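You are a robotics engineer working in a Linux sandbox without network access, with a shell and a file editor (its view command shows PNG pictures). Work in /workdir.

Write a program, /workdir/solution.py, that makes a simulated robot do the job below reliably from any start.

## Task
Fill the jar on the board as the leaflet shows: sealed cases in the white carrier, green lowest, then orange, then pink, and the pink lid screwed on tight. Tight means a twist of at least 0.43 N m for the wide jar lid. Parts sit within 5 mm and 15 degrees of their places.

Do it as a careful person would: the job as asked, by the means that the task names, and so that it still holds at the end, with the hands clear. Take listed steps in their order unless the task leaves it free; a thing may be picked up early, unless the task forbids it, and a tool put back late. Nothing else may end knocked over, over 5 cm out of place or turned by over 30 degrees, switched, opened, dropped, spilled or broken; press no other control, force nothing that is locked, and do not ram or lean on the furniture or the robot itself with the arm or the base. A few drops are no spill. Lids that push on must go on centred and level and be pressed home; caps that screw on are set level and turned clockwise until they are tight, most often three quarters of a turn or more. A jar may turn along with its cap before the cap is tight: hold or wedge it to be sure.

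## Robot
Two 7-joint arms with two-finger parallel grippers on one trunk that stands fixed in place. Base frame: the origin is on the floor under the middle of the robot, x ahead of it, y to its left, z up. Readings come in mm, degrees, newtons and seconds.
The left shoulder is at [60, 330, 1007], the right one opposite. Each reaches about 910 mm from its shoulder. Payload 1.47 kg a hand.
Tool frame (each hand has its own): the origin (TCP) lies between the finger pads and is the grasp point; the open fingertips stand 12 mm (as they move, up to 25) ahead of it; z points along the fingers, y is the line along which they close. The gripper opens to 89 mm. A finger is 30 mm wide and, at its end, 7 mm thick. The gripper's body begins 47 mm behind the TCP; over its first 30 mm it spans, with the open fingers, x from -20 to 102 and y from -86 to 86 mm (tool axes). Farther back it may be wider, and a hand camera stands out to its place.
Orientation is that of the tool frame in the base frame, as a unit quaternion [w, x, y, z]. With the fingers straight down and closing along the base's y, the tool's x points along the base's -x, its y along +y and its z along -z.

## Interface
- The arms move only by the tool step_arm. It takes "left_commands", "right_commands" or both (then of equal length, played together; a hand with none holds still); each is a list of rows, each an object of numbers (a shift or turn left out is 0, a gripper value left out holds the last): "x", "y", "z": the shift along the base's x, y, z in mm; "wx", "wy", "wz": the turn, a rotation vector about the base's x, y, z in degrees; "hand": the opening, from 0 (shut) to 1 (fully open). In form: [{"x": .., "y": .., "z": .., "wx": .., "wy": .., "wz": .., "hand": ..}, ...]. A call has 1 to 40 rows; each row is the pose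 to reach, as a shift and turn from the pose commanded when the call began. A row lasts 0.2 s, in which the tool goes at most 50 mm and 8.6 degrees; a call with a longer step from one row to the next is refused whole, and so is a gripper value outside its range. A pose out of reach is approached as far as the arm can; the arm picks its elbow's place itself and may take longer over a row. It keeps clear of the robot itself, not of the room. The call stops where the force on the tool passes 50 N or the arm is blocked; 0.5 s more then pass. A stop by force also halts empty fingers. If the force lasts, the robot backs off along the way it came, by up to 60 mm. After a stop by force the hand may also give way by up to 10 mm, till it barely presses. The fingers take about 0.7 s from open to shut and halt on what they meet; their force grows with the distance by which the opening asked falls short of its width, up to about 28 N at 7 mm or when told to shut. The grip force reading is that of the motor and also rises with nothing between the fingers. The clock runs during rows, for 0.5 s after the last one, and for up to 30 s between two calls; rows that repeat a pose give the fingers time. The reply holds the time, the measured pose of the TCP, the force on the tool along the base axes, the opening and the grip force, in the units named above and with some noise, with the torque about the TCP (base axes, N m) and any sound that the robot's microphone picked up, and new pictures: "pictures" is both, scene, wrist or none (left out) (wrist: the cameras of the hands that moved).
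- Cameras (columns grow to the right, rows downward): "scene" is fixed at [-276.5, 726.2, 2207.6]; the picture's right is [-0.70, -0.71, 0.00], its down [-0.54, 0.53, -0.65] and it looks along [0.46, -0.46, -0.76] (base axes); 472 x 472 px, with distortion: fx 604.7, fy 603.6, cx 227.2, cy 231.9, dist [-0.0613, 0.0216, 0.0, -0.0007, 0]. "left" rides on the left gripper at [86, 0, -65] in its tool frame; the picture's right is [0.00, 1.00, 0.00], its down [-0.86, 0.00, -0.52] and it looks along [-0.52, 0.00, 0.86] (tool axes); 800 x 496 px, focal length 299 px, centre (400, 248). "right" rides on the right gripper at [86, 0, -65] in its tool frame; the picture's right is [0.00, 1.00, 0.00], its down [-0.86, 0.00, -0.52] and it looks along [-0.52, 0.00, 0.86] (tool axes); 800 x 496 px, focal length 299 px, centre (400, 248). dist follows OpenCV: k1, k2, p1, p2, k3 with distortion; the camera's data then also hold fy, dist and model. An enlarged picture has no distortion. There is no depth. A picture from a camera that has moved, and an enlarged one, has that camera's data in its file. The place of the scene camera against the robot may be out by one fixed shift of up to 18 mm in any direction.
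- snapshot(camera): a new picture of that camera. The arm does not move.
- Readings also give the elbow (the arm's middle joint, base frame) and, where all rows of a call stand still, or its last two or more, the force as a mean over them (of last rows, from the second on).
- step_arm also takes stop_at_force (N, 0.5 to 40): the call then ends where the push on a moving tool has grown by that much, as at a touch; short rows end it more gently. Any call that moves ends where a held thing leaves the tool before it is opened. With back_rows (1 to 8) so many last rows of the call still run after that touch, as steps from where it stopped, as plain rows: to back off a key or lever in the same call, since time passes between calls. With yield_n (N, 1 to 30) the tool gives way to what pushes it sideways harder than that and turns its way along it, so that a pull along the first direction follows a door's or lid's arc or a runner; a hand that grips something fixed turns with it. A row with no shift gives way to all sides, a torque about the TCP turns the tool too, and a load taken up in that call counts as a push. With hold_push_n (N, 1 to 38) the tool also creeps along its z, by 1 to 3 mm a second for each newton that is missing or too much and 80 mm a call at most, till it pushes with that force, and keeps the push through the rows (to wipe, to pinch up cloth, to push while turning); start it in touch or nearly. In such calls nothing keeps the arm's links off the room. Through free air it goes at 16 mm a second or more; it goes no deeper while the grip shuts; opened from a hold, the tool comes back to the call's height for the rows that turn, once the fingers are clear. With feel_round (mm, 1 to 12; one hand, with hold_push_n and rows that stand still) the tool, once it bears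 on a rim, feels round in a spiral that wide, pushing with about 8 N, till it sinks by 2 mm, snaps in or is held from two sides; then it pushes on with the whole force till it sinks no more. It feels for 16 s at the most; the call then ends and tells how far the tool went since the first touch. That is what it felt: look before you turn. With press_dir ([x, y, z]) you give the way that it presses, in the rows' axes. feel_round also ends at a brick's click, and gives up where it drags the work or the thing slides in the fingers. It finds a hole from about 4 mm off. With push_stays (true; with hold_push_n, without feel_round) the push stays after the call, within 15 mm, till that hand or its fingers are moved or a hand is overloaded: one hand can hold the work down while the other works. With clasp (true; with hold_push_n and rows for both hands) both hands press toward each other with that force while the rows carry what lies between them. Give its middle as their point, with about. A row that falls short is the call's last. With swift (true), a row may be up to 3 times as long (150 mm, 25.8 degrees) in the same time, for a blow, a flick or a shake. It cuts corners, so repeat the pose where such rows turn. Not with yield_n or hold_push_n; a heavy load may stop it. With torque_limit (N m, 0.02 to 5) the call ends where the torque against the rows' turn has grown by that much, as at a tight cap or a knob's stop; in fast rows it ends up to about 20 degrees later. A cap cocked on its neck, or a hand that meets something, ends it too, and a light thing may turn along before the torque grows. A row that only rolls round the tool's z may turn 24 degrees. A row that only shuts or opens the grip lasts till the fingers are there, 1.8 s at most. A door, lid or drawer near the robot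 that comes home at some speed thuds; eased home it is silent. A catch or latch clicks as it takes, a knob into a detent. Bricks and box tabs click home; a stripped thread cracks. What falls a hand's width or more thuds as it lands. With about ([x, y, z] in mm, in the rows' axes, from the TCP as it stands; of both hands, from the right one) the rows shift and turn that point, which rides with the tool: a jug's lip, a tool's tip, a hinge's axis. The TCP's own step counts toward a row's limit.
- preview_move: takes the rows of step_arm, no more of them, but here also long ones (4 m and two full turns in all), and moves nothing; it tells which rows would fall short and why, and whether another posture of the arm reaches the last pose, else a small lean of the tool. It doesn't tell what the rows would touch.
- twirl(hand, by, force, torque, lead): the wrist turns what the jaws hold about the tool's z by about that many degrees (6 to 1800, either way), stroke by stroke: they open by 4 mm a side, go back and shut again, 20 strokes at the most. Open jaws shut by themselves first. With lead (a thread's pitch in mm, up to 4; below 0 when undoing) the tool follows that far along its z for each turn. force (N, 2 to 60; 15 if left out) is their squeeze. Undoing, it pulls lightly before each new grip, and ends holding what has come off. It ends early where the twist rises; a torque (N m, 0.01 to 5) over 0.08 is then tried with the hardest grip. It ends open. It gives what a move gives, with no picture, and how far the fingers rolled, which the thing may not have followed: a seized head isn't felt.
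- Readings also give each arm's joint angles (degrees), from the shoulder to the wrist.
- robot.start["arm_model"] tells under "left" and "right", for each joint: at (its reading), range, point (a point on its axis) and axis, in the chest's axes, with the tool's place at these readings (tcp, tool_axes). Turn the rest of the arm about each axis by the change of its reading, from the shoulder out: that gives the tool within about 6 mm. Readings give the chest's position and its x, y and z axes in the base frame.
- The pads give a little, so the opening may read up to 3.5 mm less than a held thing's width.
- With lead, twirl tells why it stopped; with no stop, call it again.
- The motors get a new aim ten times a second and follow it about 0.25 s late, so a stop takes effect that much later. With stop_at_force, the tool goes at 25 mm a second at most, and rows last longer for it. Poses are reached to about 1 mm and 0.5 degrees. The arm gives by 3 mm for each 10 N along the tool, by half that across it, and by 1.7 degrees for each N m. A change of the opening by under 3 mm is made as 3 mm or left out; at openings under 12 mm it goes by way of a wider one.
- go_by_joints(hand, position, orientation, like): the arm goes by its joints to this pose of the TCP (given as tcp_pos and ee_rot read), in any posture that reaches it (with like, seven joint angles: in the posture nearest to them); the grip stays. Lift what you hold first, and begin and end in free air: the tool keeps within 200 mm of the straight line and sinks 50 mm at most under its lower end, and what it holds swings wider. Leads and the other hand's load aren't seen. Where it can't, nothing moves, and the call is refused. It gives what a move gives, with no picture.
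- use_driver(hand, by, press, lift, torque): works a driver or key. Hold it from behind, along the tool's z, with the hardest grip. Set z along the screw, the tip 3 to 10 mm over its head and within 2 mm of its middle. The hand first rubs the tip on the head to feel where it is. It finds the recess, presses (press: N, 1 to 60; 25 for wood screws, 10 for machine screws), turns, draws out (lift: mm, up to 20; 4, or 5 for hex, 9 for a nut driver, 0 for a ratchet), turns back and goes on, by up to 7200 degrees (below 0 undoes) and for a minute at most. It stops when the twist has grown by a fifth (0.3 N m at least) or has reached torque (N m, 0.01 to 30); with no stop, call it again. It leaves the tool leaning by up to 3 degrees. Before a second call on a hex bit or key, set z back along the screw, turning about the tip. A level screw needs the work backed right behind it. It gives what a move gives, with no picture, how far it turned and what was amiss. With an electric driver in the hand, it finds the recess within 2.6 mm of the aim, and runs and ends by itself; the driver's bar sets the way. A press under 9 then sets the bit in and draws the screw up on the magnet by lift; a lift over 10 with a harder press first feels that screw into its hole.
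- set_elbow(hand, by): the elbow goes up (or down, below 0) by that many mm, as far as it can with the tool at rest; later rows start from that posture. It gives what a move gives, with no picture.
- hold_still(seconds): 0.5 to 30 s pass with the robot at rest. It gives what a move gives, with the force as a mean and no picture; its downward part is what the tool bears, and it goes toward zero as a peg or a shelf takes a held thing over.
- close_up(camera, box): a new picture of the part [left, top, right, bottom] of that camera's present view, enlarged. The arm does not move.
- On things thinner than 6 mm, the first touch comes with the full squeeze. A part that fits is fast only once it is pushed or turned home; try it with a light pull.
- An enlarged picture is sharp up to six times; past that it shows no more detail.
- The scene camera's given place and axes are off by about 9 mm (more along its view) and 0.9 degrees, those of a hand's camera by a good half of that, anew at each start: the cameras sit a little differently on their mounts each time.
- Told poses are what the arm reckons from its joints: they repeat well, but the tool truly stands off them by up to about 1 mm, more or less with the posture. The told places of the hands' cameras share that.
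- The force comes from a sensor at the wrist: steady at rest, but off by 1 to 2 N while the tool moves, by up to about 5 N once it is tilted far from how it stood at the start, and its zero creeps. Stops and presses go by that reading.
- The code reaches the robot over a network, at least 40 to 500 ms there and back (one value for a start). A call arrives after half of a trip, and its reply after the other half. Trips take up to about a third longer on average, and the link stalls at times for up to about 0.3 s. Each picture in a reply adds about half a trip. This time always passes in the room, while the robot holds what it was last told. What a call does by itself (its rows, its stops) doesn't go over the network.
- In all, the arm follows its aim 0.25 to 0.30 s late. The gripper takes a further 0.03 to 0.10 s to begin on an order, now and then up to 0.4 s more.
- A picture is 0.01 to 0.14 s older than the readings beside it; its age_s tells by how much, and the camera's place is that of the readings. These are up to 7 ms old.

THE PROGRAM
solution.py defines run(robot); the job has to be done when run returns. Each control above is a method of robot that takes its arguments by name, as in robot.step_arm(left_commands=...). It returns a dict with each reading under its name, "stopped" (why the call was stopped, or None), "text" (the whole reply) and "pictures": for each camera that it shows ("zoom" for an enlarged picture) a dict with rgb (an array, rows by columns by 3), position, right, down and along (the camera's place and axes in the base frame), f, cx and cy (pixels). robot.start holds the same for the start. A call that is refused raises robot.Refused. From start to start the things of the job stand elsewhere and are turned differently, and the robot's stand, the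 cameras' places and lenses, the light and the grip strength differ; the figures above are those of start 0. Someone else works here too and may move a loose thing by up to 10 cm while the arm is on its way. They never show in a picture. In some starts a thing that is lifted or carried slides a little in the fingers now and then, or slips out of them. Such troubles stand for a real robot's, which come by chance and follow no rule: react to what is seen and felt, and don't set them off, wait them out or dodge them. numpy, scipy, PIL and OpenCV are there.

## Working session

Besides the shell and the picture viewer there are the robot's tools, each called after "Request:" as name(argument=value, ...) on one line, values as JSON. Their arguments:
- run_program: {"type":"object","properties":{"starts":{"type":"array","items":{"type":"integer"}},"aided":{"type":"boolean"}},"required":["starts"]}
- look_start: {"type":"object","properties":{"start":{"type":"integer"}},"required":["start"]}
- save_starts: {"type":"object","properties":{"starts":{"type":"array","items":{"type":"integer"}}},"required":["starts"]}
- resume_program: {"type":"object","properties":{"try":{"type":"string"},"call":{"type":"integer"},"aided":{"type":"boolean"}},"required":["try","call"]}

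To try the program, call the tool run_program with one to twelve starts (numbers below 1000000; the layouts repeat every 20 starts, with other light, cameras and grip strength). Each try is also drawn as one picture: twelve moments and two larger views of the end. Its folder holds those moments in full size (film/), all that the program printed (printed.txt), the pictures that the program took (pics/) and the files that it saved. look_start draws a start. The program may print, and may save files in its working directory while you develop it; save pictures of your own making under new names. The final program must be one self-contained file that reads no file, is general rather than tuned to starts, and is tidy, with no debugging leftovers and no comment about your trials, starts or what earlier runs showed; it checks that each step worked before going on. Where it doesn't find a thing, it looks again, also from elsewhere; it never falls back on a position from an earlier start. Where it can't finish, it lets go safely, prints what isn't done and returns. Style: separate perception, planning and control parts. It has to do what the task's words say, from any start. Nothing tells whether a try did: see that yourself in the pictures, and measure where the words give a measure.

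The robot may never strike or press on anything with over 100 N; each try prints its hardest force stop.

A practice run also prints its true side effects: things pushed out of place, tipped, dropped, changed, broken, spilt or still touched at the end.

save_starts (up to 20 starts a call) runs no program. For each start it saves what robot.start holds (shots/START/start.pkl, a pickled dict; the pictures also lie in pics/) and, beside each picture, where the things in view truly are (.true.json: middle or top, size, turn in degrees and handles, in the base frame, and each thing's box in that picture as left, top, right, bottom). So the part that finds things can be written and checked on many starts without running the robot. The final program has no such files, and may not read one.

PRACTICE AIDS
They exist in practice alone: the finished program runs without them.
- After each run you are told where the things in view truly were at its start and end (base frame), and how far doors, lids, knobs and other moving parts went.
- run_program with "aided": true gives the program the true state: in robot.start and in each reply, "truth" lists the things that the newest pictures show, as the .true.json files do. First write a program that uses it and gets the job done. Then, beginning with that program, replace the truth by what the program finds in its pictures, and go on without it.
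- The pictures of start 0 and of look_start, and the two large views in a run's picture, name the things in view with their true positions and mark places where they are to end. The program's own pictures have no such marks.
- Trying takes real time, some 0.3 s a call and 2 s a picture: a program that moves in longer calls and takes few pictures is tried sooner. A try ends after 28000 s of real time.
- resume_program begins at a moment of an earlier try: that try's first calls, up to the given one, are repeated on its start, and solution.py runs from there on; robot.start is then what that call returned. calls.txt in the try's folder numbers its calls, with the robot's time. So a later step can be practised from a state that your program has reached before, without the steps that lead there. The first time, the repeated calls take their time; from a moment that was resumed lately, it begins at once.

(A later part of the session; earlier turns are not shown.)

Request:
run_program(starts=[300,301,302,303,304,305,306,307,308,309])

```text
start 300: the program ran to its end; ended at 441 s after 258 calls; force stops 0; side effects: none; picture: runs/020_start300/film.png
truly, at the start (base frame, mm): case carrier middle [484.0, -2.0, 805.0], turned -87.0 degrees; sealed case middle [603.0, 265.0, 770.0], turned -7.0 degrees; sealed case middle [663.0, 281.0, 770.0], turned 120.0 degrees; sealed case middle [518.0, -104.0, 770.0], turned 33.0 degrees; sealed case middle [705.0, 121.0, 770.0], turned -103.0 degrees; sealed case middle [637.0, 127.0, 770.0], turned -7.0 degrees; sealed case middle [449.0, -244.0, 770.0], turned 116.0 degrees; sealed case middle [575.0, 147.0, 770.0], turned -35.0 degrees; sealed case middle [443.0, -156.0, 770.0], turned -166.0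 degrees; sealed case middle [460.0, 271.0, 770.0], turned 12.0 degrees; wide jar lid middle [627.0, -230.0, 782.0], turned 69.0 degrees; jar board middle [577.0, 10.0, 759.0], turned -90.0 degrees; wide jar middle [637.0, 10.0, 810.0], turned -90.0 degrees
truly, at the end (base frame, mm): case carrier middle [636.0, 8.0, 809.0], turned 179.0 degrees; sealed case middle [648.0, -16.0, 778.0], turned 31.0 degrees; sealed case middle [650.0, 31.0, 778.0], turned 150.0 degrees; sealed case middle [607.0, 9.0, 778.0], turned -84.0 degrees; sealed case middle [649.0, 30.0, 796.0], turned 148.0 degrees; sealed case middle [646.0, -15.0, 796.0], turned 29.0 degrees; sealed case middle [607.0, 9.0, 796.0], turned -88.0 degrees; sealed case middle [607.0, 9.0, 813.0], turned -90.0 degrees; sealed case middle [648.0, -17.0, 813.0], turned 28.0 degrees; sealed case middle [651.0, 32.0, 813.0], turned 148.0 degrees; wide jar lid middle [636.0, 10.0, 867.0], turned 139.0 degrees
truly, parts that move: case lid turns from 0 (shut) to 170 (open) degrees: -0 at the start, -0 to -0 on the way, -0 at the end; case lid turns from 0 (shut) to 170 (open) degrees: -0 at the start, -0 to -0 on the way, -0 at the end; case lid turns from 0 (shut) to 170 (open) degrees: -0 at the start, -0 to -0 on the way, -0 at the end; case lid turns from 0 (shut) to 170 (open) degrees: -0 at the start, -0 to -0 on the way, -0 at the end
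[144] Trouble: the pink case has shifted in the fingers.
[198] Trouble: the pink case has shifted in the fingers.
[258] Done: the jar is filled and its lid is tight.
calls 258 robot s 441.0 real s 1072

start 301: the program ran to its end; ended at 438 s after 237 calls; force stops 0; side effects: none; picture: runs/020_start301/film.png
truly, at the start (base frame, mm): case carrier middle [455.0, -40.0, 805.0], turned -60.0 degrees; sealed case middle [536.0, 83.0, 770.0], turned -18.0 degrees; sealed case middle [677.0, 139.0, 764.0], turned 89.0 degrees; sealed case middle [484.0, -239.0, 770.0], turned -162.0 degrees; sealed case middle [603.0, 219.0, 770.0], turned -123.0 degrees; sealed case middle [445.0, 198.0, 770.0], turned -145.0 degrees; sealed case middle [384.0, -243.0, 767.0], turned -71.0 degrees; sealed case middle [509.0, 191.0, 770.0], turned 110.0 degrees; sealed case middle [472.0, -169.0, 770.0], turned -30.0 degrees; sealed case middle [650.0, 57.0, 770.0], turned 81.0 degrees; wide jar lid middle [585.0, -225.0, 782.0], turned -90.0 degrees; jar board middle [527.0, -40.0, 759.0], turned -90.0 degrees; wide jar middle [587.0, -40.0, 810.0], turned -90.0 degrees
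truly, at the end (base frame, mm): case carrier middle [587.0, -42.0, 809.0], turned -178.0 degrees; sealed case middle [603.0, -66.0, 778.0], turned 31.0 degrees; sealed case middle [600.0, -18.0, 778.0], turned 158.0 degrees; sealed case middle [560.0, -43.0, 778.0], turned -92.0 degrees; sealed case middle [561.0, -37.0, 796.0], turned -94.0 degrees; sealed case middle [603.0, -63.0, 796.0], turned 33.0 degrees; sealed case middle [602.0, -20.0, 796.0], turned 153.0 degrees; sealed case middle [603.0, -67.0, 813.0], turned 32.0 degrees; sealed case middle [558.0, -43.0, 813.0], turned -89.0 degrees; sealed case middle [601.0, -20.0, 813.0], turned 152.0 degrees; wide jar lid middle [587.0, -41.0, 867.0], turned -19.0 degrees
truly, parts that move: case lid turns from 0 (shut) to 170 (open) degrees: -0 at the start, -0 to -0 on the way, -0 at the end; case lid turns from 0 (shut) to 170 (open) degrees: -0 at the start, -0 to -0 on the way, -0 at the end; case lid turns from 0 (shut) to 170 (open) degrees: -0 at the start, -0 to -0 on the way, -0 at the end; case lid turns from 0 (shut) to 170 (open) degrees: -0 at the start, -0 to -0 on the way, -0 at the end
[237] Done: the jar is filled and its lid is tight.
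calls 237 robot s 437.5 real s 992

start 302: the program ran to its end; ended at 443 s after 231 calls; force stops 0; side effects: none; picture: runs/020_start302/film.png
truly, at the start (base frame, mm): case carrier middle [305.0, -40.0, 805.0], turned -60.0 degrees; sealed case middle [483.0, 63.0, 770.0], turned -178.0 degrees; sealed case middle [413.0, 238.0, 770.0], turned 17.0 degrees; sealed case middle [302.0, -174.0, 770.0], turned -80.0 degrees; sealed case middle [305.0, 120.0, 770.0], turned 88.0 degrees; sealed case middle [404.0, -151.0, 770.0], turned -37.0 degrees; sealed case middle [250.0, -270.0, 770.0], turned 55.0 degrees; sealed case middle [521.0, 141.0, 767.0], turned -69.0 degrees; sealed case middle [390.0, 74.0, 770.0], turned -93.0 degrees; sealed case middle [244.0, 232.0, 770.0], turned -176.0 degrees; wide jar lid middle [407.0, -303.0, 782.0], turned -87.0 degrees; jar lid middle [605.0, -98.0, 859.0], turned -160.0 degrees; wide jar middle [437.0, -40.0, 810.0], turned -90.0 degrees; knobbed jar middle [605.0, -98.0, 800.0], turned -160.0 degrees; jar board middle [377.0, -40.0, 759.0], turned -90.0 degrees; case lid middle [553.0, 292.0, 769.0], turned to -0.0 degrees (shut 0.0, open 170.0)
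truly, at the end (base frame, mm): case carrier middle [437.0, -42.0, 809.0], turned -60.0 degrees; sealed case middle [412.0, -42.0, 778.0], turned -90.0 degrees; sealed case middle [451.0, -19.0, 778.0], turned 157.0 degrees; sealed case middle [450.0, -67.0, 778.0], turned 21.0 degrees; sealed case middle [452.0, -67.0, 796.0], turned 27.0 degrees; sealed case middle [409.0, -43.0, 796.0], turned -90.0 degrees; sealed case middle [449.0, -19.0, 796.0], turned 145.0 degrees; sealed case middle [408.0, -43.0, 813.0], turned -92.0 degrees; wide jar lid middle [437.0, -41.0, 867.0], turned 12.0 degrees
truly, parts that move: case lid turns from 0 (shut) to 170 (open) degrees: -0 at the start, -0 to -0 on the way, -0 at the end; case lid turns from 0 (shut) to 170 (open) degrees: -0 at the start, -0 to -0 on the way, -0 at the end; case lid turns from 0 (shut) to 170 (open) degrees: -0 at the start, -0 to -0 on the way, -0 at the end; case lid turns from 0 (shut) to 170 (open) degrees: -0 at the start, -0 to -0 on the way, -0 at the end
[17] Trouble: the carrier is no longer where it was seen.
[231] Done: the jar is filled and its lid is tight.
calls 231 robot s 442.8 real s 1046

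start 303: the program ran to its end; ended at 1103 s after 373 calls; force stops 0; side effects: none; picture: runs/020_start303/film.png
truly, at the start (base frame, mm): case carrier middle [312.0, 87.0, 805.0], turned 89.0 degrees; sealed case middle [501.0, 232.0, 770.0], turned 52.0 degrees; sealed case middle [425.0, 241.0, 770.0], turned -141.0 degrees; sealed case middle [276.0, -55.0, 765.0], turned -79.0 degrees; sealed case middle [413.0, 172.0, 770.0], turned 108.0 degrees; sealed case middle [384.0, -14.0, 770.0], turned -46.0 degrees; sealed case middle [421.0, -88.0, 770.0], turned -178.0 degrees; sealed case middle [478.0, 353.0, 765.0], turned 109.0 degrees; sealed case middle [487.0, -94.0, 770.0], turned 163.0 degrees; sealed case middle [284.0, 194.0, 767.0], turned 125.0 degrees; wide jar lid middle [455.0, -231.0, 780.0], turned 97.0 degrees; wide jar middle [487.0, 60.0, 810.0], turned -90.0 degrees; jar board middle [427.0, 60.0, 759.0], turned -90.0 degrees; jar lid middle [655.0, 2.0, 859.0], turned -160.0 degrees; case lid middle [603.0, 392.0, 769.0], turned to -0.0 degrees (shut 0.0, open 170.0); knobbed jar middle [655.0, 2.0, 800.0], turned -160.0 degrees
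truly, at the end (base frame, mm): case carrier middle [354.0, 61.0, 805.0], turned -121.0 degrees; sealed case middle [339.0, 38.0, 774.0], turned -32.0 degrees; sealed case middle [379.0, 61.0, 774.0], turned 90.0 degrees; sealed case middle [343.0, 86.0, 774.0], turned -157.0 degrees; sealed case middle [338.0, 38.0, 792.0], turned -26.0 degrees; sealed case middle [383.0, 61.0, 792.0], turned 88.0 degrees; sealed case middle [340.0, 84.0, 792.0], turned -151.0 degrees; sealed case middle [478.0, 353.0, 765.0], turned 109.0 degrees; sealed case middle [487.0, -94.0, 770.0], turned 163.0 degrees; sealed case middle [284.0, 194.0, 767.0], turned 125.0 degrees; wide jar lid middle [455.0, -231.0, 780.0], turned 97.0 degrees
truly, parts that move: case lid turns from 0 (shut) to 170 (open) degrees: -0 at the start, -0 to -0 on the way, -0 at the end; case lid turns from 0 (shut) to 170 (open) degrees: -0 at the start, -0 to -0 on the way, -0 at the end; case lid turns from 0 (shut) to 170 (open) degrees: -0 at the start, -0 to -0 on the way, -0 at the end
[187] Trouble: the carrier is not seen in the same place twice.
[213] Trouble: the carrier is not seen in the same place twice.
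[239] Trouble: the carrier is not seen in the same place twice.
[265] Trouble: the carrier is not seen in the same place twice.
[291] Trouble: the carrier is not seen in the same place twice.
[317] Trouble: the carrier is not seen in the same place twice.
[343] Trouble: the carrier is not seen in the same place twice.
[369] Trouble: the carrier is not seen in the same place twice.
[373] Not done: the carrier is not in the jar; 3 pink case(s) not packed; the lid is not screwed on tight.
calls 373 robot s 1103.2 real s 2273

start 304: the program ran to its end; ended at 462 s after 228 calls; force stops 0; side effects: none; picture: runs/020_start304/film.png
truly, at the start (base frame, mm): case carrier middle [355.0, 10.0, 805.0], turned -60.0 degrees; sealed case middle [509.0, 283.0, 770.0], turned -47.0 degrees; sealed case middle [334.0, 245.0, 770.0], turned -110.0 degrees; sealed case middle [283.0, -188.0, 766.0], turned -34.0 degrees; sealed case middle [444.0, 238.0, 770.0], turned -63.0 degrees; sealed case middle [448.0, 155.0, 770.0], turned -158.0 degrees; sealed case middle [305.0, -265.0, 770.0], turned 141.0 degrees; sealed case middle [506.0, 182.0, 770.0], turned -96.0 degrees; sealed case middle [377.0, -243.0, 770.0], turned -113.0 degrees; sealed case middle [309.0, 188.0, 770.0], turned 94.0 degrees; wide jar lid middle [485.0, -175.0, 782.0], turned -90.0 degrees; wide jar middle [487.0, 10.0, 810.0], turned -90.0 degrees; jar board middle [427.0, 10.0, 759.0], turned -90.0 degrees; jar lid middle [655.0, -48.0, 859.0], turned -160.0 degrees; jar leaflet middle [670.0, -325.0, 883.0], turned -90.0 degrees; case lid middle [603.0, 342.0, 769.0], turned to -0.0 degrees (shut 0.0, open 170.0)
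truly, at the end (base frame, mm): case carrier middle [488.0, 7.0, 809.0], turned 63.0 degrees; sealed case middle [504.0, -17.0, 778.0], turned 27.0 degrees; sealed case middle [459.0, 6.0, 778.0], turned -81.0 degrees; sealed case middle [500.0, 32.0, 778.0], turned 155.0 degrees; sealed case middle [462.0, 4.0, 796.0], turned -90.0 degrees; sealed case middle [505.0, -12.0, 796.0], turned 35.0 degrees; sealed case middle [501.0, 32.0, 796.0], turned 153.0 degrees; sealed case middle [502.0, 30.0, 813.0], turned 156.0 degrees; sealed case middle [504.0, -16.0, 813.0], turned 34.0 degrees; sealed case middle [461.0, 4.0, 813.0], turned -88.0 degrees; wide jar lid middle [487.0, 10.0, 867.0], turned -22.0 degrees
truly, parts that move: case lid turns from 0 (shut) to 170 (open) degrees: -0 at the start, -0 to -0 on the way, -0 at the end; case lid turns from 0 (shut) to 170 (open) degrees: -0 at the start, -0 to -0 on the way, -0 at the end; case lid turns from 0 (shut) to 170 (open) degrees: -0 at the start, -0 to -0 on the way, -0 at the end; case lid turns from 0 (shut) to 170 (open) degrees: -0 at the start, -0 to -0 on the way, -0 at the end
[88] Trouble: the orange case is no longer where it was seen.
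[228] Done: the jar is filled and its lid is tight.
calls 228 robot s 461.9 real s 1010

start 305: the program ran to its end; ended at 405 s after 240 calls; force stops 0; side effects: none; picture: runs/020_start305/film.png
truly, at the start (base frame, mm): case carrier middle [305.0, 60.0, 805.0], turned -60.0 degrees; sealed case middle [496.0, 310.0, 770.0], turned 92.0 degrees; sealed case middle [476.0, 174.0, 770.0], turned -82.0 degrees; sealed case middle [478.0, -43.0, 770.0], turned -89.0 degrees; sealed case middle [284.0, 215.0, 770.0], turned -141.0 degrees; sealed case middle [414.0, 215.0, 770.0], turned -5.0 degrees; sealed case middle [282.0, -201.0, 770.0], turned 58.0 degrees; sealed case middle [378.0, 339.0, 770.0], turned 78.0 degrees; sealed case middle [318.0, -100.0, 770.0], turned 66.0 degrees; sealed case middle [343.0, 192.0, 770.0], turned 0.0 degrees; wide jar lid middle [419.0, -226.0, 781.0], turned -116.0 degrees; wide jar middle [437.0, 60.0, 810.0], turned -90.0 degrees; case lid middle [553.0, 392.0, 769.0], turned to -0.0 degrees (shut 0.0, open 170.0); jar lid middle [605.0, 2.0, 859.0], turned -160.0 degrees; spare case middle [553.0, 392.0, 759.0], turned -96.0 degrees; case lid middle [605.0, 385.0, 769.0], turned to -0.0 degrees (shut 0.0, open 170.0)
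truly, at the end (base frame, mm): case carrier middle [438.0, 58.0, 809.0], turned -59.0 degrees; sealed case middle [408.0, 57.0, 778.0], turned -94.0 degrees; sealed case middle [451.0, 36.0, 778.0], turned 34.0 degrees; sealed case middle [410.0, 56.0, 796.0], turned -89.0 degrees; wide jar lid middle [437.0, 59.0, 867.0], turned -48.0 degrees
truly, parts that move: case lid turns from 0 (shut) to 170 (open) degrees: -0 at the start, -0 to -0 on the way, -0 at the end; case lid turns from 0 (shut) to 170 (open) degrees: -0 at the start, -0 to -0 on the way, -0 at the end; case lid turns from 0 (shut) to 170 (open) degrees: -0 at the start, -0 to -0 on the way, -0 at the end; case lid turns from 0 (shut) to 170 (open) degrees: -0 at the start, -0 to -0 on the way, -0 at the end
[77] Trouble: the green case slipped out of the fingers.
[91] Trouble: the green case is no longer where it was seen.
[240] Done: the jar is filled and its lid is tight.
calls 240 robot s 404.6 real s 1017

start 306: the program ran to its end; ended at 488 s after 281 calls; force stops 0; side effects: none; picture: runs/020_start306/film.png
truly, at the start (base frame, mm): case carrier middle [355.0, 10.0, 805.0], turned -60.0 degrees; sealed case middle [499.0, 302.0, 765.0], turned -90.0 degrees; sealed case middle [523.0, 110.0, 770.0], turned 36.0 degrees; sealed case middle [304.0, -170.0, 770.0], turned 15.0 degrees; sealed case middle [295.0, -115.0, 770.0], turned -175.0 degrees; sealed case middle [315.0, 192.0, 770.0], turned 104.0 degrees; sealed case middle [361.0, -266.0, 770.0], turned -4.0 degrees; sealed case middle [551.0, 261.0, 770.0], turned 1.0 degrees; sealed case middle [352.0, -100.0, 770.0], turned -98.0 degrees; sealed case middle [466.0, 109.0, 770.0], turned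 176.0 degrees; wide jar lid middle [476.0, -195.0, 782.0], turned 82.0 degrees; jar leaflet middle [670.0, -325.0, 883.0], turned -90.0 degrees; wide jar middle [487.0, 10.0, 810.0], turned -90.0 degrees; jar lid middle [655.0, -48.0, 859.0], turned -160.0 degrees; jar board middle [427.0, 10.0, 759.0], turned -90.0 degrees; knobbed jar middle [655.0, -48.0, 800.0], turned -160.0 degrees
truly, at the end (base frame, mm): case carrier middle [485.0, 11.0, 809.0], turned 58.0 degrees; sealed case middle [500.0, 35.0, 778.0], turned 152.0 degrees; sealed case middle [498.0, -14.0, 778.0], turned 25.0 degrees; sealed case middle [458.0, 13.0, 778.0], turned -92.0 degrees; sealed case middle [497.0, -11.0, 796.0], turned 29.0 degrees; sealed case middle [459.0, 15.0, 796.0], turned -94.0 degrees; sealed case middle [501.0, 36.0, 796.0], turned 159.0 degrees; sealed case middle [496.0, -13.0, 813.0], turned 27.0 degrees; sealed case middle [456.0, 13.0, 813.0], turned -91.0 degrees; sealed case middle [499.0, 35.0, 813.0], turned 148.0 degrees; wide jar lid middle [487.0, 10.0, 867.0], turned -179.0 degrees
truly, parts that move: case lid turns from 0 (shut) to 170 (open) degrees: -0 at the start, -0 to -0 on the way, -0 at the end; case lid turns from 0 (shut) to 170 (open) degrees: -0 at the start, -0 to -0 on the way, -0 at the end; case lid turns from 0 (shut) to 170 (open) degrees: -0 at the start, -0 to -0 on the way, -0 at the end; case lid turns from 0 (shut) to 170 (open) degrees: -0 at the start, -0 to -0 on the way, -0 at the end
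[253] Trouble: the jar is not seen where it was.
[281] Done: the jar is filled and its lid is tight.
calls 281 robot s 488.2 real s 1138

start 307: the program ran to its end; ended at 357 s after 212 calls; force stops 0; side effects: none; picture: runs/020_start307/film.png
truly, at the start (base frame, mm): case carrier middle [344.0, 89.0, 805.0], turned 83.0 degrees; sealed case middle [576.0, 218.0, 765.0], turned -165.0 degrees; sealed case middle [295.0, 248.0, 770.0], turned -175.0 degrees; sealed case middle [280.0, -133.0, 765.0], turned 176.0 degrees; sealed case middle [283.0, 187.0, 766.0], turned -118.0 degrees; sealed case middle [423.0, 207.0, 770.0], turned 65.0 degrees; sealed case middle [353.0, -206.0, 770.0], turned 9.0 degrees; sealed case middle [433.0, 337.0, 770.0], turned 27.0 degrees; sealed case middle [352.0, -50.0, 770.0], turned -98.0 degrees; sealed case middle [352.0, 295.0, 770.0], turned -113.0 degrees; wide jar lid middle [446.0, -174.0, 782.0], turned -1.0 degrees; wide jar middle [487.0, 60.0, 810.0], turned -90.0 degrees; jar board middle [427.0, 60.0, 759.0], turned -90.0 degrees; jar lid middle [655.0, 2.0, 859.0], turned -160.0 degrees; jar leaflet middle [670.0, -275.0, 883.0], turned -90.0 degrees; knobbed jar middle [655.0, 2.0, 800.0], turned -160.0 degrees
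truly, at the end (base frame, mm): case carrier middle [487.0, 58.0, 809.0], turned 62.0 degrees; wide jar lid middle [487.0, 60.0, 867.0], turned 99.0 degrees
truly, parts that move: case lid turns from 0 (shut) to 170 (open) degrees: -0 at the start, -0 to -0 on the way, -0 at the end; case lid turns from 0 (shut) to 170 (open) degrees: -0 at the start, -0 to -0 on the way, -0 at the end; case lid turns from 0 (shut) to 170 (open) degrees: -0 at the start, -0 to -0 on the way, -0 at the end; case lid turns from 0 (shut) to 170 (open) degrees: -0 at the start, -0 to -0 on the way, -0 at the end
[212] Done: the jar is filled and its lid is tight.
calls 212 robot s 357.2 real s 863

start 308: the program ran to its end; ended at 528 s after 272 calls; force stops 0; side effects: none; picture: runs/020_start308/film.png
truly, at the start (base frame, mm): case carrier middle [266.0, -9.0, 805.0], turned -5.0 degrees; sealed case middle [229.0, 153.0, 765.0], turned 177.0 degrees; sealed case middle [355.0, 163.0, 770.0], turned 99.0 degrees; sealed case middle [268.0, -136.0, 770.0], turned 77.0 degrees; sealed case middle [330.0, 259.0, 770.0], turned 129.0 degrees; sealed case middle [430.0, 173.0, 770.0], turned -156.0 degrees; sealed case middle [302.0, -230.0, 770.0], turned -93.0 degrees; sealed case middle [457.0, 266.0, 770.0], turned -38.0 degrees; sealed case middle [247.0, -254.0, 770.0], turned 120.0 degrees; sealed case middle [524.0, 201.0, 766.0], turned -42.0 degrees; wide jar lid middle [420.0, -203.0, 782.0], turned -19.0 degrees; wide jar middle [437.0, 10.0, 810.0], turned -90.0 degrees; jar leaflet middle [620.0, -325.0, 883.0], turned -90.0 degrees; jar lid middle [605.0, -48.0, 859.0], turned -160.0 degrees; jar board middle [377.0, 10.0, 759.0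], turned -90.0 degrees; knobbed jar middle [605.0, -48.0, 800.0], turned -160.0 degrees
truly, at the end (base frame, mm): case carrier middle [438.0, 10.0, 809.0], turned -61.0 degrees; sealed case middle [409.0, 11.0, 778.0], turned -94.0 degrees; sealed case middle [451.0, -13.0, 778.0], turned 26.0 degrees; sealed case middle [453.0, -16.0, 796.0], turned 29.0 degrees; wide jar lid middle [437.0, 10.0, 867.0], turned 83.0 degrees
truly, parts that move: case lid turns from 0 (shut) to 170 (open) degrees: -0 at the start, -0 to -0 on the way, -0 at the end; case lid turns from 0 (shut) to 170 (open) degrees: -0 at the start, -0 to -0 on the way, -0 at the end; case lid turns from 0 (shut) to 170 (open) degrees: -0 at the start, -0 to -0 on the way, -0 at the end; case lid turns from 0 (shut) to 170 (open) degrees: -0 at the start, -0 to -0 on the way, -0 at the end
[17] Trouble: the carrier is no longer where it was seen.
[202] Trouble: the pink case is not seen in the same place twice.
[229] Trouble: the pink case is not seen in the same place twice.
[272] Done: the jar is filled and its lid is tight.
calls 272 robot s 528.3 real s 1213

start 309: the program ran to its end; ended at 1030 s after 381 calls; force stops 0; side effects: none; picture: runs/020_start309/film.png
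truly, at the start (base frame, mm): case carrier middle [305.0, -40.0, 805.0], turned -60.0 degrees; sealed case middle [366.0, 157.0, 770.0], turned 3.0 degrees; sealed case middle [459.0, 130.0, 770.0], turned -163.0 degrees; sealed case middle [312.0, -183.0, 770.0], turned -91.0 degrees; sealed case middle [524.0, 69.0, 766.0], turned 118.0 degrees; sealed case middle [386.0, 68.0, 770.0], turned 165.0 degrees; sealed case middle [232.0, -268.0, 766.0], turned -18.0 degrees; sealed case middle [490.0, 194.0, 770.0], turned -10.0 degrees; sealed case middle [324.0, -311.0, 770.0], turned 17.0 degrees; sealed case middle [230.0, 209.0, 766.0], turned 46.0 degrees; wide jar lid middle [435.0, -225.0, 782.0], turned -90.0 degrees; wide jar middle [437.0, -40.0, 810.0], turned -90.0 degrees; jar lid middle [605.0, -98.0, 859.0], turned -160.0 degrees; jar board middle [377.0, -40.0, 759.0], turned -90.0 degrees; knobbed jar middle [605.0, -98.0, 800.0], turned -160.0 degrees; case lid middle [694.0, -63.0, 784.0], turned to -0.0 degrees (shut 0.0, open 170.0)
truly, at the end (base frame, mm): case carrier middle [307.0, -40.0, 805.0], turned -120.0 degrees; sealed case middle [292.0, -64.0, 774.0], turned -32.0 degrees; sealed case middle [333.0, -42.0, 774.0], turned 92.0 degrees; sealed case middle [293.0, -17.0, 774.0], turned -156.0 degrees; sealed case middle [294.0, -15.0, 792.0], turned -148.0 degrees; sealed case middle [334.0, -41.0, 792.0], turned 92.0 degrees; sealed case middle [291.0, -65.0, 792.0], turned -26.0 degrees; sealed case middle [490.0, 194.0, 770.0], turned -10.0 degrees; sealed case middle [324.0, -311.0, 770.0], turned 17.0 degrees; sealed case middle [230.0, 209.0, 766.0], turned 46.0 degrees; wide jar lid middle [435.0, -225.0, 782.0], turned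 -90.0 degrees
truly, parts that move: case lid turns from 0 (shut) to 170 (open) degrees: -0 at the start, -0 to -0 on the way, -0 at the end; case lid turns from 0 (shut) to 170 (open) degrees: -0 at the start, -0 to -0 on the way, -0 at the end; case lid turns from 0 (shut) to 170 (open) degrees: -0 at the start, -0 to -0 on the way, -0 at the end
[195] Trouble: the carrier is not seen in the same place twice.
[221] Trouble: the carrier is not seen in the same place twice.
[247] Trouble: the carrier is not seen in the same place twice.
[273] Trouble: the carrier is not seen in the same place twice.
[299] Trouble: the carrier is not seen in the same place twice.
[325] Trouble: the carrier is not seen in the same place twice.
[351] Trouble: the carrier is not seen in the same place twice.
[377] Trouble: the carrier is not seen in the same place twice.
[381] Not done: the carrier is not in the jar; 3 pink case(s) not packed; the lid is not screwed on tight.
calls 381 robot s 1030.2 real s 2022
```

```bash
cd /workdir; ls runs/020_start300 runs/020_start300/film; ls runs/020_start300/pics | head -5; for s in 300 301 302 303 304 305 306 307 308 309; do echo == $s; grep -E "BAYS|CARRIER|PRINT|=====.*(lift|set_right|centre|close|recover)|twir" runs/020_start$s/log.txt | cut -c1-220; done > /tmp/o.txt; wc /tmp/o.txt; sed -n '/== 303/,/== 304/p' /tmp/o.txt | head -50
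```

```text
runs/020_start300:
calls.txt
ck
film
film.png
log.txt
pics
printed.txt
replies.pkl
solution.py

runs/020_start300/film:
00_0s.png
01_31s.png
02_53s.png
03_78s.png
04_102s.png
05_120s.png
06_152s.png
07_186s.png
08_235s.png
09_295s.png
10_351s.png
11_441s.png
000_left.json
000_left.png
000_right.json
000_right.png
000_scene.json
  245  4227 21028 /tmp/o.txt
== 303
[ 30  69.2]    BAYS 0 cover 0.00 0.00 0.00 | 
[ 30  69.2]    CARRIER [ 0.3 -0.6 -0.2] yaw -0.0 tilt 0.0 
[ 47  99.0]    BAYS 0 cover 0.51 0.00 0.00 | 0: 0.1° -0.4 1.3 z0.4 t0.3 s0.61
[ 64 126.0]    BAYS 0 cover 0.80 0.58 0.00 | 0: -0.1° -0.8 1.9 z0.2 t0.7 s0.65 | 1: -2.0° 0.2 0.3 z0.2 t0.2 s0.63
[ 88 172.6]    BAYS 0 cover 0.84 0.86 0.52 | 0: -0.6° -1.0 1.1 z0.1 t0.7 s0.78 | 1: -2.0° -0.4 0.4 z0.1 t0.8 s0.73 | 2: -0.9° -0.1 0.4 z-0.1 t0.1 s0.63
[105 200.8]    BAYS 1 cover 0.61 0.00 0.00 | 0: -2.6° 3.2 0.3 z-0.2 t0.5 s0.80
[122 230.9]    BAYS 1 cover 0.88 0.70 0.00 | 0: -2.6° 2.8 0.4 z-0.4 t0.5 s0.88 | 1: 5.4° -0.7 4.6 z0.1 t0.3 s0.84
[139 254.8]    BAYS 1 cover 0.93 0.78 0.68 | 0: -3.0° 2.6 0.3 z-0.3 t0.9 s0.87 | 1: 6.4° -1.2 4.7 z-0.3 t0.8 s0.86 | 2: 3.5° 1.3 -0.6 z0.0 t0.2 s0.78
[139 254.8] ===== lift_carrier
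[152 282.1] ===== set_right
[154 285.8]    BAYS 1 cover 0.91 0.85 0.88 | 0: -0.7° 1.7 -0.2 z-0.2 t0.1 s0.86 | 1: 4.8° -0.1 3.4 z-0.1 t0.5 s0.82 | 2: 4.0° 0.2 -2.3 z0.2 t1.6 s0.76
[163 304.2]    BAYS 1 cover 0.91 0.72 0.90 | 0: -1.6° 2.0 -0.4 z-0.0 t0.6 s0.85 | 1: 0.1° -0.6 1.4 z-0.1 t0.4 s0.81 | 2: 4.6° 0.6 -1.5 z-0.3 t0.4 s0.87
[187 396.1] PRINT Trouble: the carrier is not seen in the same place twice.
[187 396.1] ===== recover
[213 496.0] PRINT Trouble: the carrier is not seen in the same place twice.
[213 496.0] ===== recover
[239 595.6] PRINT Trouble: the carrier is not seen in the same place twice.
[239 595.6] ===== recover
[265 698.3] PRINT Trouble: the carrier is not seen in the same place twice.
[265 698.3] ===== recover
[291 799.0] PRINT Trouble: the carrier is not seen in the same place twice.
[291 799.0] ===== recover
[317 897.0] PRINT Trouble: the carrier is not seen in the same place twice.
[317 897.0] ===== recover
[343 997.1] PRINT Trouble: the carrier is not seen in the same place twice.
[343 997.1] ===== recover
[369 1093.1] PRINT Trouble: the carrier is not seen in the same place twice.
[369 1093.1] ===== recover
[373 1103.2] PRINT Not done: the carrier is not in the jar; 3 pink case(s) not packed; the lid is not screwed on tight.
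== 304
```

```bash
cd /workdir; grep -v drift runs/020_start303/log.txt | awk -F'[][ ]+' '{n=$2+0; if (n>=163 && n<=187) print}' | cut -c1-190 | grep -v "spot pink\|spot lid"; cat dev/see.py | head -40
```

```text
[163 304.2]    fit ['carrier'] sup 0.83 [353.   62.  761.7] yaw -0.7 tilt 0.2 moved [-0.6  0.9 -0.1 -0.   0.  -0.8]
[163 304.2]    BAYS 1 cover 0.91 0.72 0.90 | 0: -1.6° 2.0 -0.4 z-0.0 t0.6 s0.85 | 1: 0.1° -0.6 1.4 z-0.1 t0.4 s0.81 | 2: 4.6° 0.6 -1.5 z-0.3 t0.4 s0.87
[163 304.2] ===== place_carrier
[163 304.2]    plan knob_move 0.2s ('left', 'carrier', '[353.   62.  761.7] yaw -0.7 tilt 0.2', 'grip', 'slant 0', 'bay', None, 'goal', '[486.8  61.4 764.1] yaw -59.9 tilt 0.0')
[164 310.9] l go_b  [353.1  62.5 973.1] err [ 0.2  0.3  0.   0.   0.  -0. ] open 44.7 F [0.1, 0.7, -0.4] T [-0.1, 0.02, -0.01] j7 160  
[165 312.0] l step  [352.8  62.4 972.9] err [-0.1  0.2 -0.2  0.   0.  -0.2] open 33.9 F [0.3, 0.5, -0.4] T [-0.06, 0.04, 0.0] j7 160  
[166 312.0]    spot carrier sup 0.27 [232.5  -6.3 759.4] yaw 95.9 tilt 0.0 rested [229.6 -11.6 749.1] 
[167 322.3] l go_b  [ 436.8  191.6 1009.7] err [ 0.2  0.2 -0.4  0.3 -0.2  0. ] open 33.9 F [0.0, 0.8, 0.3] T [-0.09, -0.04, 0.01] j7 -158  
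[168 323.6] l step  [ 437.1  191.4 1010. ] err [ 0.5  0.  -0.1  0.2  0.2  0. ] open 88.7 F [0.2, 0.8, 0.4] T [-0.1, 0.0, 0.01] j7 -158  
[169 323.6]    spot carrier sup 0.73 [353.3  61.5 761.2] yaw -0.7 tilt 0.0 rested [353.3  61.2 760.1] 
[169 323.6]    plan knob_move 0.1s ('left', 'carrier', '[353.3  61.2 760.1] yaw -0.7 tilt 0.0', 'grip', 'slant 0', 'bay', None, 'goal', '[486.8  61.4 764.1] yaw -59.9 tilt 0.0')
[170 335.1] l go_b  [353.5  61.1 973.7] err [ 0.2 -0.1  0.6  0.   0.   0.1] open 88.7 F [0.1, 0.2, -0.2] T [-0.01, 0.0, -0.01] j7 161  
[171 336.4] l step  [353.4  61.1 972.7] err [ 0.1 -0.1 -0.4  0.   0.   0.1] open 33.6 F [0.4, 0.6, -0.1] T [-0.08, 0.05, 0.0] j7 161  
[172 336.4]    spot carrier sup 0.27 [231.8  -7.7 759.7] yaw 109.3 tilt 0.0 rested [228.7 -13.1 749.1] 
[173 346.8] l go_b  [ 436.5  191.3 1010. ] err [-0.1 -0.1 -0.1  0.1 -0.  -0.2] open 33.6 F [0.0, 1.0, 0.4] T [-0.13, -0.04, 0.01] j7 -158  
[174 348.1] l step  [ 436.4  191.4 1010. ] err [-0.2  0.  -0.1  0.2 -0.  -0.1] open 88.4 F [0.0, 0.9, 0.5] T [-0.11, -0.04, 0.01] j7 -158  
[175 348.1]    spot carrier sup 0.74 [353.1  62.  761.4] yaw -0.8 tilt 0.0 rested [353.1  61.6 760.1] 
[175 348.1]    plan knob_move 0.1s ('left', 'carrier', '[353.1  61.6 760.1] yaw -0.8 tilt 0.0', 'grip', 'slant 0', 'bay', None, 'goal', '[486.8  61.4 764.1] yaw -59.9 tilt 0.0')
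[176 359.2] l go_b  [353.   62.1 972.8] err [-0.1  0.5 -0.3  0.1  0.2 -0. ] open 88.4 F [0.5, 0.8, 0.0] T [-0.1, 0.06, -0.01] j7 160  
[177 360.8] l step  [353.1  62.1 972.9] err [ 0.   0.5 -0.2  0.1  0.2 -0. ] open 34.5 F [0.4, 0.7, -0.1] T [-0.09, 0.06, -0.01] j7 160  
[178 360.8]    spot carrier sup 0.29 [399.  -18.4 759.5] yaw 23.2 tilt 0.0 rested [398.8 -18.1 760.1] 
[179 370.1] l go_b  [ 436.5  191.6 1009.9] err [-0.1  0.2 -0.2 -0.1 -0.1  0. ] open 34.5 F [0.2, 0.7, 0.8] T [-0.07, -0.01, 0.0] j7 -158  
[180 371.7] l step  [ 436.6  191.5 1010.2] err [-0.   0.1  0.1 -0.1 -0.1  0. ] open 88.7 F [0.0, 0.5, 0.6] T [-0.06, -0.04, 0.0] j7 -158  
[181 371.7]    spot carrier sup 0.75 [353.1  61.3 760.6] yaw -0.8 tilt 0.0 rested [353.1  61.1 760.1] 
[181 371.7]    plan knob_move 0.2s ('left', 'carrier', '[353.1  61.1 760.1] yaw -0.8 tilt 0.0', 'grip', 'slant 0', 'bay', None, 'goal', '[486.8  61.4 764.1] yaw -59.9 tilt 0.0')
[182 383.2] l go_b  [352.9  61.5 972.8] err [-0.2  0.4 -0.3 -0.1 -0.1 -0.1] open 88.7 F [0.3, 0.9, 0.4] T [-0.11, 0.04, 0.0] j7 161  
[183 384.6] l step  [352.9  61.5 972.9] err [-0.2  0.4 -0.2 -0.1 -0.1 -0.1] open 33.9 F [0.3, 0.8, 0.6] T [-0.1, 0.03, 0.0] j7 161  
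[184 384.6]    spot carrier sup 0.26 [231.4  -8.6 760.6] yaw 101.9 tilt 0.0 rested [228.1 -14.6 749.1] 
[185 394.8] l go_b  [ 436.2  191.6 1009.8] err [-0.4  0.2 -0.3  0.  -0.2 -0.1] open 33.9 F [0.0, 0.1, 0.3] T [0.02, -0.02, -0.01] j7 -158  
[186 396.1] l step  [ 436.2  191.5 1009.8] err [-0.4  0.1 -0.3  0.  -0.2 -0.1] open 88.7 F [-0.1, 0.3, 0.3] T [-0.03, -0.03, 0.0] j7 -158  
[187 396.1]    spot carrier sup 0.75 [353.3  61.7 761.2] yaw -0.7 tilt 0.0 rested [353.3  61.3 760.1] 
[187 396.1] PRINT Trouble: the carrier is not seen in the same place twice.
[187 396.1] ===== recover
exec(open('/workdir/dev/lib.py').read())
def replies(d):
    out=[]
    with open(d+'/replies.pkl','rb') as f:
        while True:
            try: out.append(pickle.load(f))
            except EOFError: return out
def picture(R,n):
    p=dict(list(R[n][2]['pictures'].values())[0]); p['rgb']=cv2.imdecode(p['rgb'],-1); return p
def rundir(a): return a if '/' in a else sorted(glob.glob('/workdir/runs/*_start'+a))[-1]
if __name__=='__main__':
    ims=[]; cols=3; sc=0.66
    for a in sys.argv[1:]:
        if a[0]=='c': cols=int(a[1:]); continue
        if a[0]=='s': sc=float(a[1:]); continue
        d,ns=a.split(':'); R=replies(rundir(d))
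        for n in ns.split(','):
            im=show_img(View(picture(R,int(n)),Pose())); ims.append(text(cv2.resize(im,None,fx=sc,fy=sc,interpolation=cv2.INTER_AREA),f'{d}:{n}'))
    tile(ims,cols)
```

```bash
cd /workdir; grep -E "BAYS|CARRIER|lift_c|set_right|centre_c" /tmp/o.txt | grep -E "cover 0\.[1-9][0-9] 0\.[1-9][0-9] 0\.[1-9]|CARRIER|=====" | cut -c1-200 | sed 's/cover [0-9. ]*//; s/ z[-0-9.]* t[0-9.]*//g' | head -90
```

```text
[ 29  53.0]    CARRIER [ 2.  -2.   0.6] yaw -0.1 tilt 0.0 off
[ 81 127.5]    BAYS 0 | 0: 4.8° 1.0 0.0 s0.74 | 1: 2.4° 0.7 0.1 s0.77 | 2: 1.5° 0.4 -0.1 s0.64
[132 206.5]    BAYS 1 | 0: 3.3° 1.1 0.6 s0.88 | 1: -1.0° -1.0 -1.2 s0.88 | 2: -1.1° -0.8 0.8 s0.84
[152 241.6]    CARRIER [ 1.9 -2.3  0.2] yaw 0.1 tilt 0.0 off
[206 333.2]    CARRIER [ 1.9 -2.4  0.2] yaw 0.1 tilt 0.0 off
[223 360.1]    BAYS 2 | 0: 0.2° 0.9 -0.9 s0.86 | 1: -0.5° -0.2 -0.1 s0.86 | 2: -0.2° 1.5 0.5 s0.77
[226 368.3]    BAYS 2 | 0: -0.2° 1.6 -0.6 s0.70 | 1: -1.1° -0.0 -1.2 s0.72 | 2: 0.4° 0.5 0.8 s0.76
[226 368.3]    CARRIER [ 1.8 -2.6  0.2] yaw 0.1 tilt 0.0 off
[226 368.3] ===== centre_carrier
[237 382.3]    BAYS 2 | 0: -0.2° 1.8 -0.7 s0.70 | 1: -1.2° 0.0 -1.4 s0.70 | 2: -0.6° 0.3 0.5 s0.75
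[237 382.3]    CARRIER [-0.1  0.5  0.1] yaw 0.2 tilt 0.0 
[ 30  69.6]    CARRIER [-1.2  0.3 -0.3] yaw 0.2 tilt 0.0 
[148 272.0]    BAYS 1 | 0: -1.6° -0.3 -3.3 s0.54 | 1: 2.6° -2.0 2.1 s0.84 | 2: 2.9° 0.4 -0.3 s0.79
[213 373.6]    BAYS 2 | 0: -0.4° 0.6 0.7 s0.84 | 1: 0.7° 1.1 -0.8 s0.77 | 2: 0.0° -0.7 0.3 s0.78
[216 379.2]    BAYS 2 | 0: -0.5° 1.4 0.1 s0.70 | 1: -0.1° 0.6 -1.4 s0.71 | 2: -0.2° -0.4 0.9 s0.76
[216 379.2]    CARRIER [-0.8  0.3  0.2] yaw 0.4 tilt 0.0 
[ 40  94.2]    CARRIER [-1.   1.1 -0.7] yaw 0.0 tilt 0.0 
[ 91 181.8]    BAYS 0 | 0: -0.1° -2.2 -0.2 s0.76 | 1: -9.0° -0.4 -1.1 s0.77 | 2: 6.9° -0.4 -0.2 s0.63
[142 263.6]    BAYS 1 | 0: 0.4° 0.1 -0.2 s0.84 | 1: -2.4° 0.1 1.1 s0.88 | 2: -5.6° -0.8 2.9 s0.80
[208 383.0]    BAYS 2 | 0: -0.6° 0.8 0.9 s0.77 | 1: -0.4° 0.3 -0.7 s0.82 | 2: 0.1° -0.8 0.1 s0.81
[211 387.4]    BAYS 2 | 0: -1.1° 1.0 0.9 s0.78 | 1: -0.2° 0.4 -0.8 s0.80 | 2: -0.0° -0.8 0.1 s0.78
[211 387.4]    CARRIER [-0.3  0.6  0.3] yaw 0.1 tilt 0.0 
[ 30  69.2]    CARRIER [ 0.3 -0.6 -0.2] yaw -0.0 tilt 0.0 
[ 88 172.6]    BAYS 0 | 0: -0.6° -1.0 1.1 s0.78 | 1: -2.0° -0.4 0.4 s0.73 | 2: -0.9° -0.1 0.4 s0.63
[139 254.8]    BAYS 1 | 0: -3.0° 2.6 0.3 s0.87 | 1: 6.4° -1.2 4.7 s0.86 | 2: 3.5° 1.3 -0.6 s0.78
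[139 254.8] ===== lift_carrier
[152 282.1] ===== set_right
[154 285.8]    BAYS 1 | 0: -0.7° 1.7 -0.2 s0.86 | 1: 4.8° -0.1 3.4 s0.82 | 2: 4.0° 0.2 -2.3 s0.76
[163 304.2]    BAYS 1 | 0: -1.6° 2.0 -0.4 s0.85 | 1: 0.1° -0.6 1.4 s0.81 | 2: 4.6° 0.6 -1.5 s0.87
[ 29  62.0]    CARRIER [-1.6  1.5  0.5] yaw 0.3 tilt 0.0 
[ 82 163.5]    BAYS 0 | 0: 5.5° 2.1 -0.7 s0.80 | 1: -5.6° 1.2 -0.3 s0.78 | 2: -0.1° 0.3 -0.0 s0.66
[ 92 186.1]    CARRIER [-2.1  1.8 -0.3] yaw -0.2 tilt 0.0 off
[143 285.4]    BAYS 1 | 0: -3.8° -0.3 1.4 s0.87 | 1: 2.0° -1.5 3.2 s0.87 | 2: -4.9° 2.7 0.7 s0.80
[194 380.8]    BAYS 2 | 0: -0.1° 0.5 0.7 s0.80 | 1: 0.2° 1.3 -1.1 s0.90 | 2: -0.2° -0.8 -0.6 s0.84
[197 387.4]    BAYS 2 | 0: 0.2° 1.2 0.3 s0.80 | 1: -0.4° 0.7 -1.1 s0.84 | 2: 0.6° -0.4 -0.0 s0.81
[197 387.4]    CARRIER [-1.7  1.8  0.8] yaw -0.3 tilt 0.0 off
[197 387.4] ===== centre_carrier
[208 405.9]    BAYS 2 | 0: 0.0° 1.1 0.4 s0.79 | 1: -0.2° 0.6 -0.8 s0.84 | 2: 1.5° -0.7 -0.3 s0.81
[208 405.9]    CARRIER [-0.8  1.   0.5] yaw 0.0 tilt 0.0 
[ 29  52.6]    CARRIER [-1.3 -0.4 -0.7] yaw -0.2 tilt 0.0 
[ 82 142.6]    CARRIER [-1.6  0.7 -0. ] yaw 0.2 tilt 0.0 
[ 95 163.9]    CARRIER [-1.7  0.7  0.1] yaw 0.1 tilt 0.0 
[166 275.8]    BAYS 1 | 0: 0.0° -0.5 1.2 s0.84 | 1: 6.1° -1.0 -1.6 s0.88 | 2: -7.4° -1.1 -2.2 s0.84
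[217 347.2]    BAYS 2 | 0: 0.1° 0.6 -1.0 s0.87 | 1: 0.3° -0.8 -0.1 s0.83 | 2: -1.0° 1.4 0.1 s0.76
[220 355.9]    BAYS 2 | 0: 0.4° 1.6 -0.7 s0.75 | 1: -0.5° -0.8 -1.1 s0.74 | 2: -0.8° 0.5 0.6 s0.77
[220 355.9]    CARRIER [-1.5  0.1  0.2] yaw 0.3 tilt 0.0 
[ 29  55.1]    CARRIER [-2.  -0.5 -0.9] yaw 0.1 tilt 0.0 
[165 285.1]    BAYS 1 | 0: -3.2° -1.8 -3.2 s0.84 | 1: 2.0° -2.1 2.6 s0.83 | 2: 12.1° 2.8 -0.8 s0.82
[217 358.4]    BAYS 2 | 0: 0.2° 0.3 -1.3 s0.83 | 1: 0.4° -1.1 0.5 s0.83 | 2: 0.1° 1.2 -0.1 s0.67
[220 367.0]    BAYS 2 | 0: 1.2° 1.2 -1.0 s0.75 | 1: 0.1° -1.2 -0.2 s0.70 | 2: 0.5° 0.7 0.6 s0.76
[220 367.0]    CARRIER [-5.2  1.4  0.5] yaw 0.3 tilt 0.0 off
[220 367.0] ===== centre_carrier
[231 382.1]    BAYS 2 | 0: 1.1° 1.4 -0.6 s0.72 | 1: -0.4° -0.6 -0.6 s0.71 | 2: 0.6° 0.0 0.3 s0.77
[231 382.1]    CARRIER [-1.  -1.1  0.7] yaw 0.2 tilt 0.0 off
[231 382.1] ===== centre_carrier
[242 397.1]    BAYS 2 | 0: 1.0° 1.6 -0.2 s0.71 | 1: -0.3° -0.1 -1.3 s0.71 | 2: 0.5° -0.3 0.3 s0.76
[242 397.1]    CARRIER [-1.9  0.7  0.3] yaw 0.3 tilt 0.0 off
[261 426.4]    BAYS 2 | 0: 0.9° 1.5 -0.2 s0.70 | 1: -0.5° -0.0 -1.2 s0.69 | 2: 0.4° -0.4 0.1 s0.77
[261 426.4]    CARRIER [-2.   1.2  0.1] yaw 0.4 tilt 0.0 off
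[ 30  53.6]    CARRIER [-1.   0.9  0.4] yaw 0.3 tilt 0.0 
[ 85 145.6]    BAYS 0 | 0: 1.1° -1.5 -1.7 s0.70 | 1: 4.0° -1.0 0.6 s0.79 | 2: 0.4° -0.6 -2.1 s0.62
[137 222.1]    BAYS 1 | 0: 3.4° -1.2 -2.9 s0.84 | 1: 2.7° -2.0 3.1 s0.86 | 2: 10.4° 0.0 -0.3 s0.80
[189 300.2]    BAYS 2 | 0: -1.0° 0.1 -0.4 s0.82 | 1: 0.3° 0.1 0.2 s0.83 | 2: -0.0° 0.1 0.6 s0.71
[192 308.6]    BAYS 2 | 0: -0.6° 1.0 0.0 s0.73 | 1: -0.0° 0.2 -0.6 s0.76 | 2: 0.6° -0.6 1.2 s0.74
[192 308.6]    CARRIER [-0.8  0.9  0.3] yaw 0.3 tilt 0.0 
[ 40  94.4]    CARRIER [-0.9 -0.2  0.1] yaw -0.2 tilt 0.0 
[ 92 185.2]    BAYS 0 | 0: -2.8° 2.5 -0.1 s0.79 | 1: -3.0° -1.1 0.5 s0.77 | 2: -1.4° -0.7 0.4 s0.65
[143 271.4]    BAYS 1 | 0: -5.8° 0.1 1.4 s0.87 | 1: -0.4° 2.4 0.2 s0.87 | 2: 8.8° 2.2 0.2 s0.83
[205 377.8]    CARRIER [-0.8 -0.1 -0. ] yaw -0.2 tilt 0.0 
[232 429.6]    CARRIER [-0.6 -0.2  0.2] yaw -0.1 tilt 0.0 
[249 463.0]    BAYS 2 | 0: -0.5° -0.9 -0.7 s0.85 | 1: 0.0° -0.3 0.6 s0.87 | 2: 0.2° 0.9 -0.2 s0.73
[252 468.5]    BAYS 2 | 0: 0.3° -0.3 -0.8 s0.81 | 1: -0.2° -0.4 0.2 s0.81 | 2: 0.2° 0.5 0.2 s0.81
[252 468.5]    CARRIER [-0.6 -0.3  0.4] yaw -0.2 tilt 0.0 
[ 29  50.6]    CARRIER [-1.6 -0.7 -0.2] yaw -0.2 tilt 0.0 
[ 80 127.6]    BAYS 0 | 0: 2.3° -1.0 -1.7 s0.75 | 1: 1.1° -0.6 0.1 s0.77 | 2: -2.2° 0.7 0.3 s0.65
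[148 228.0]    BAYS 1 | 0: 2.1° 0.3 -1.4 s0.86 | 1: 27.5° 3.2 -3.2 s0.88 | 2: 2.6° 2.4 -0.4 s0.87
[148 228.0] ===== lift_carrier
[161 249.9] ===== set_right
[163 253.2]    BAYS 1 | 0: 3.1° 0.0 -1.7 s0.79 | 1: 27.5° 4.2 -3.1 s0.81 | 2: 3.7° 2.4 -1.0 s0.76
[171 269.2]    BAYS 1 | 0: 1.6° -0.0 -1.4 s0.90 | 1: 1.8° 0.4 -1.4 s0.82 | 2: 4.3° 2.3 -0.3 s0.75
```

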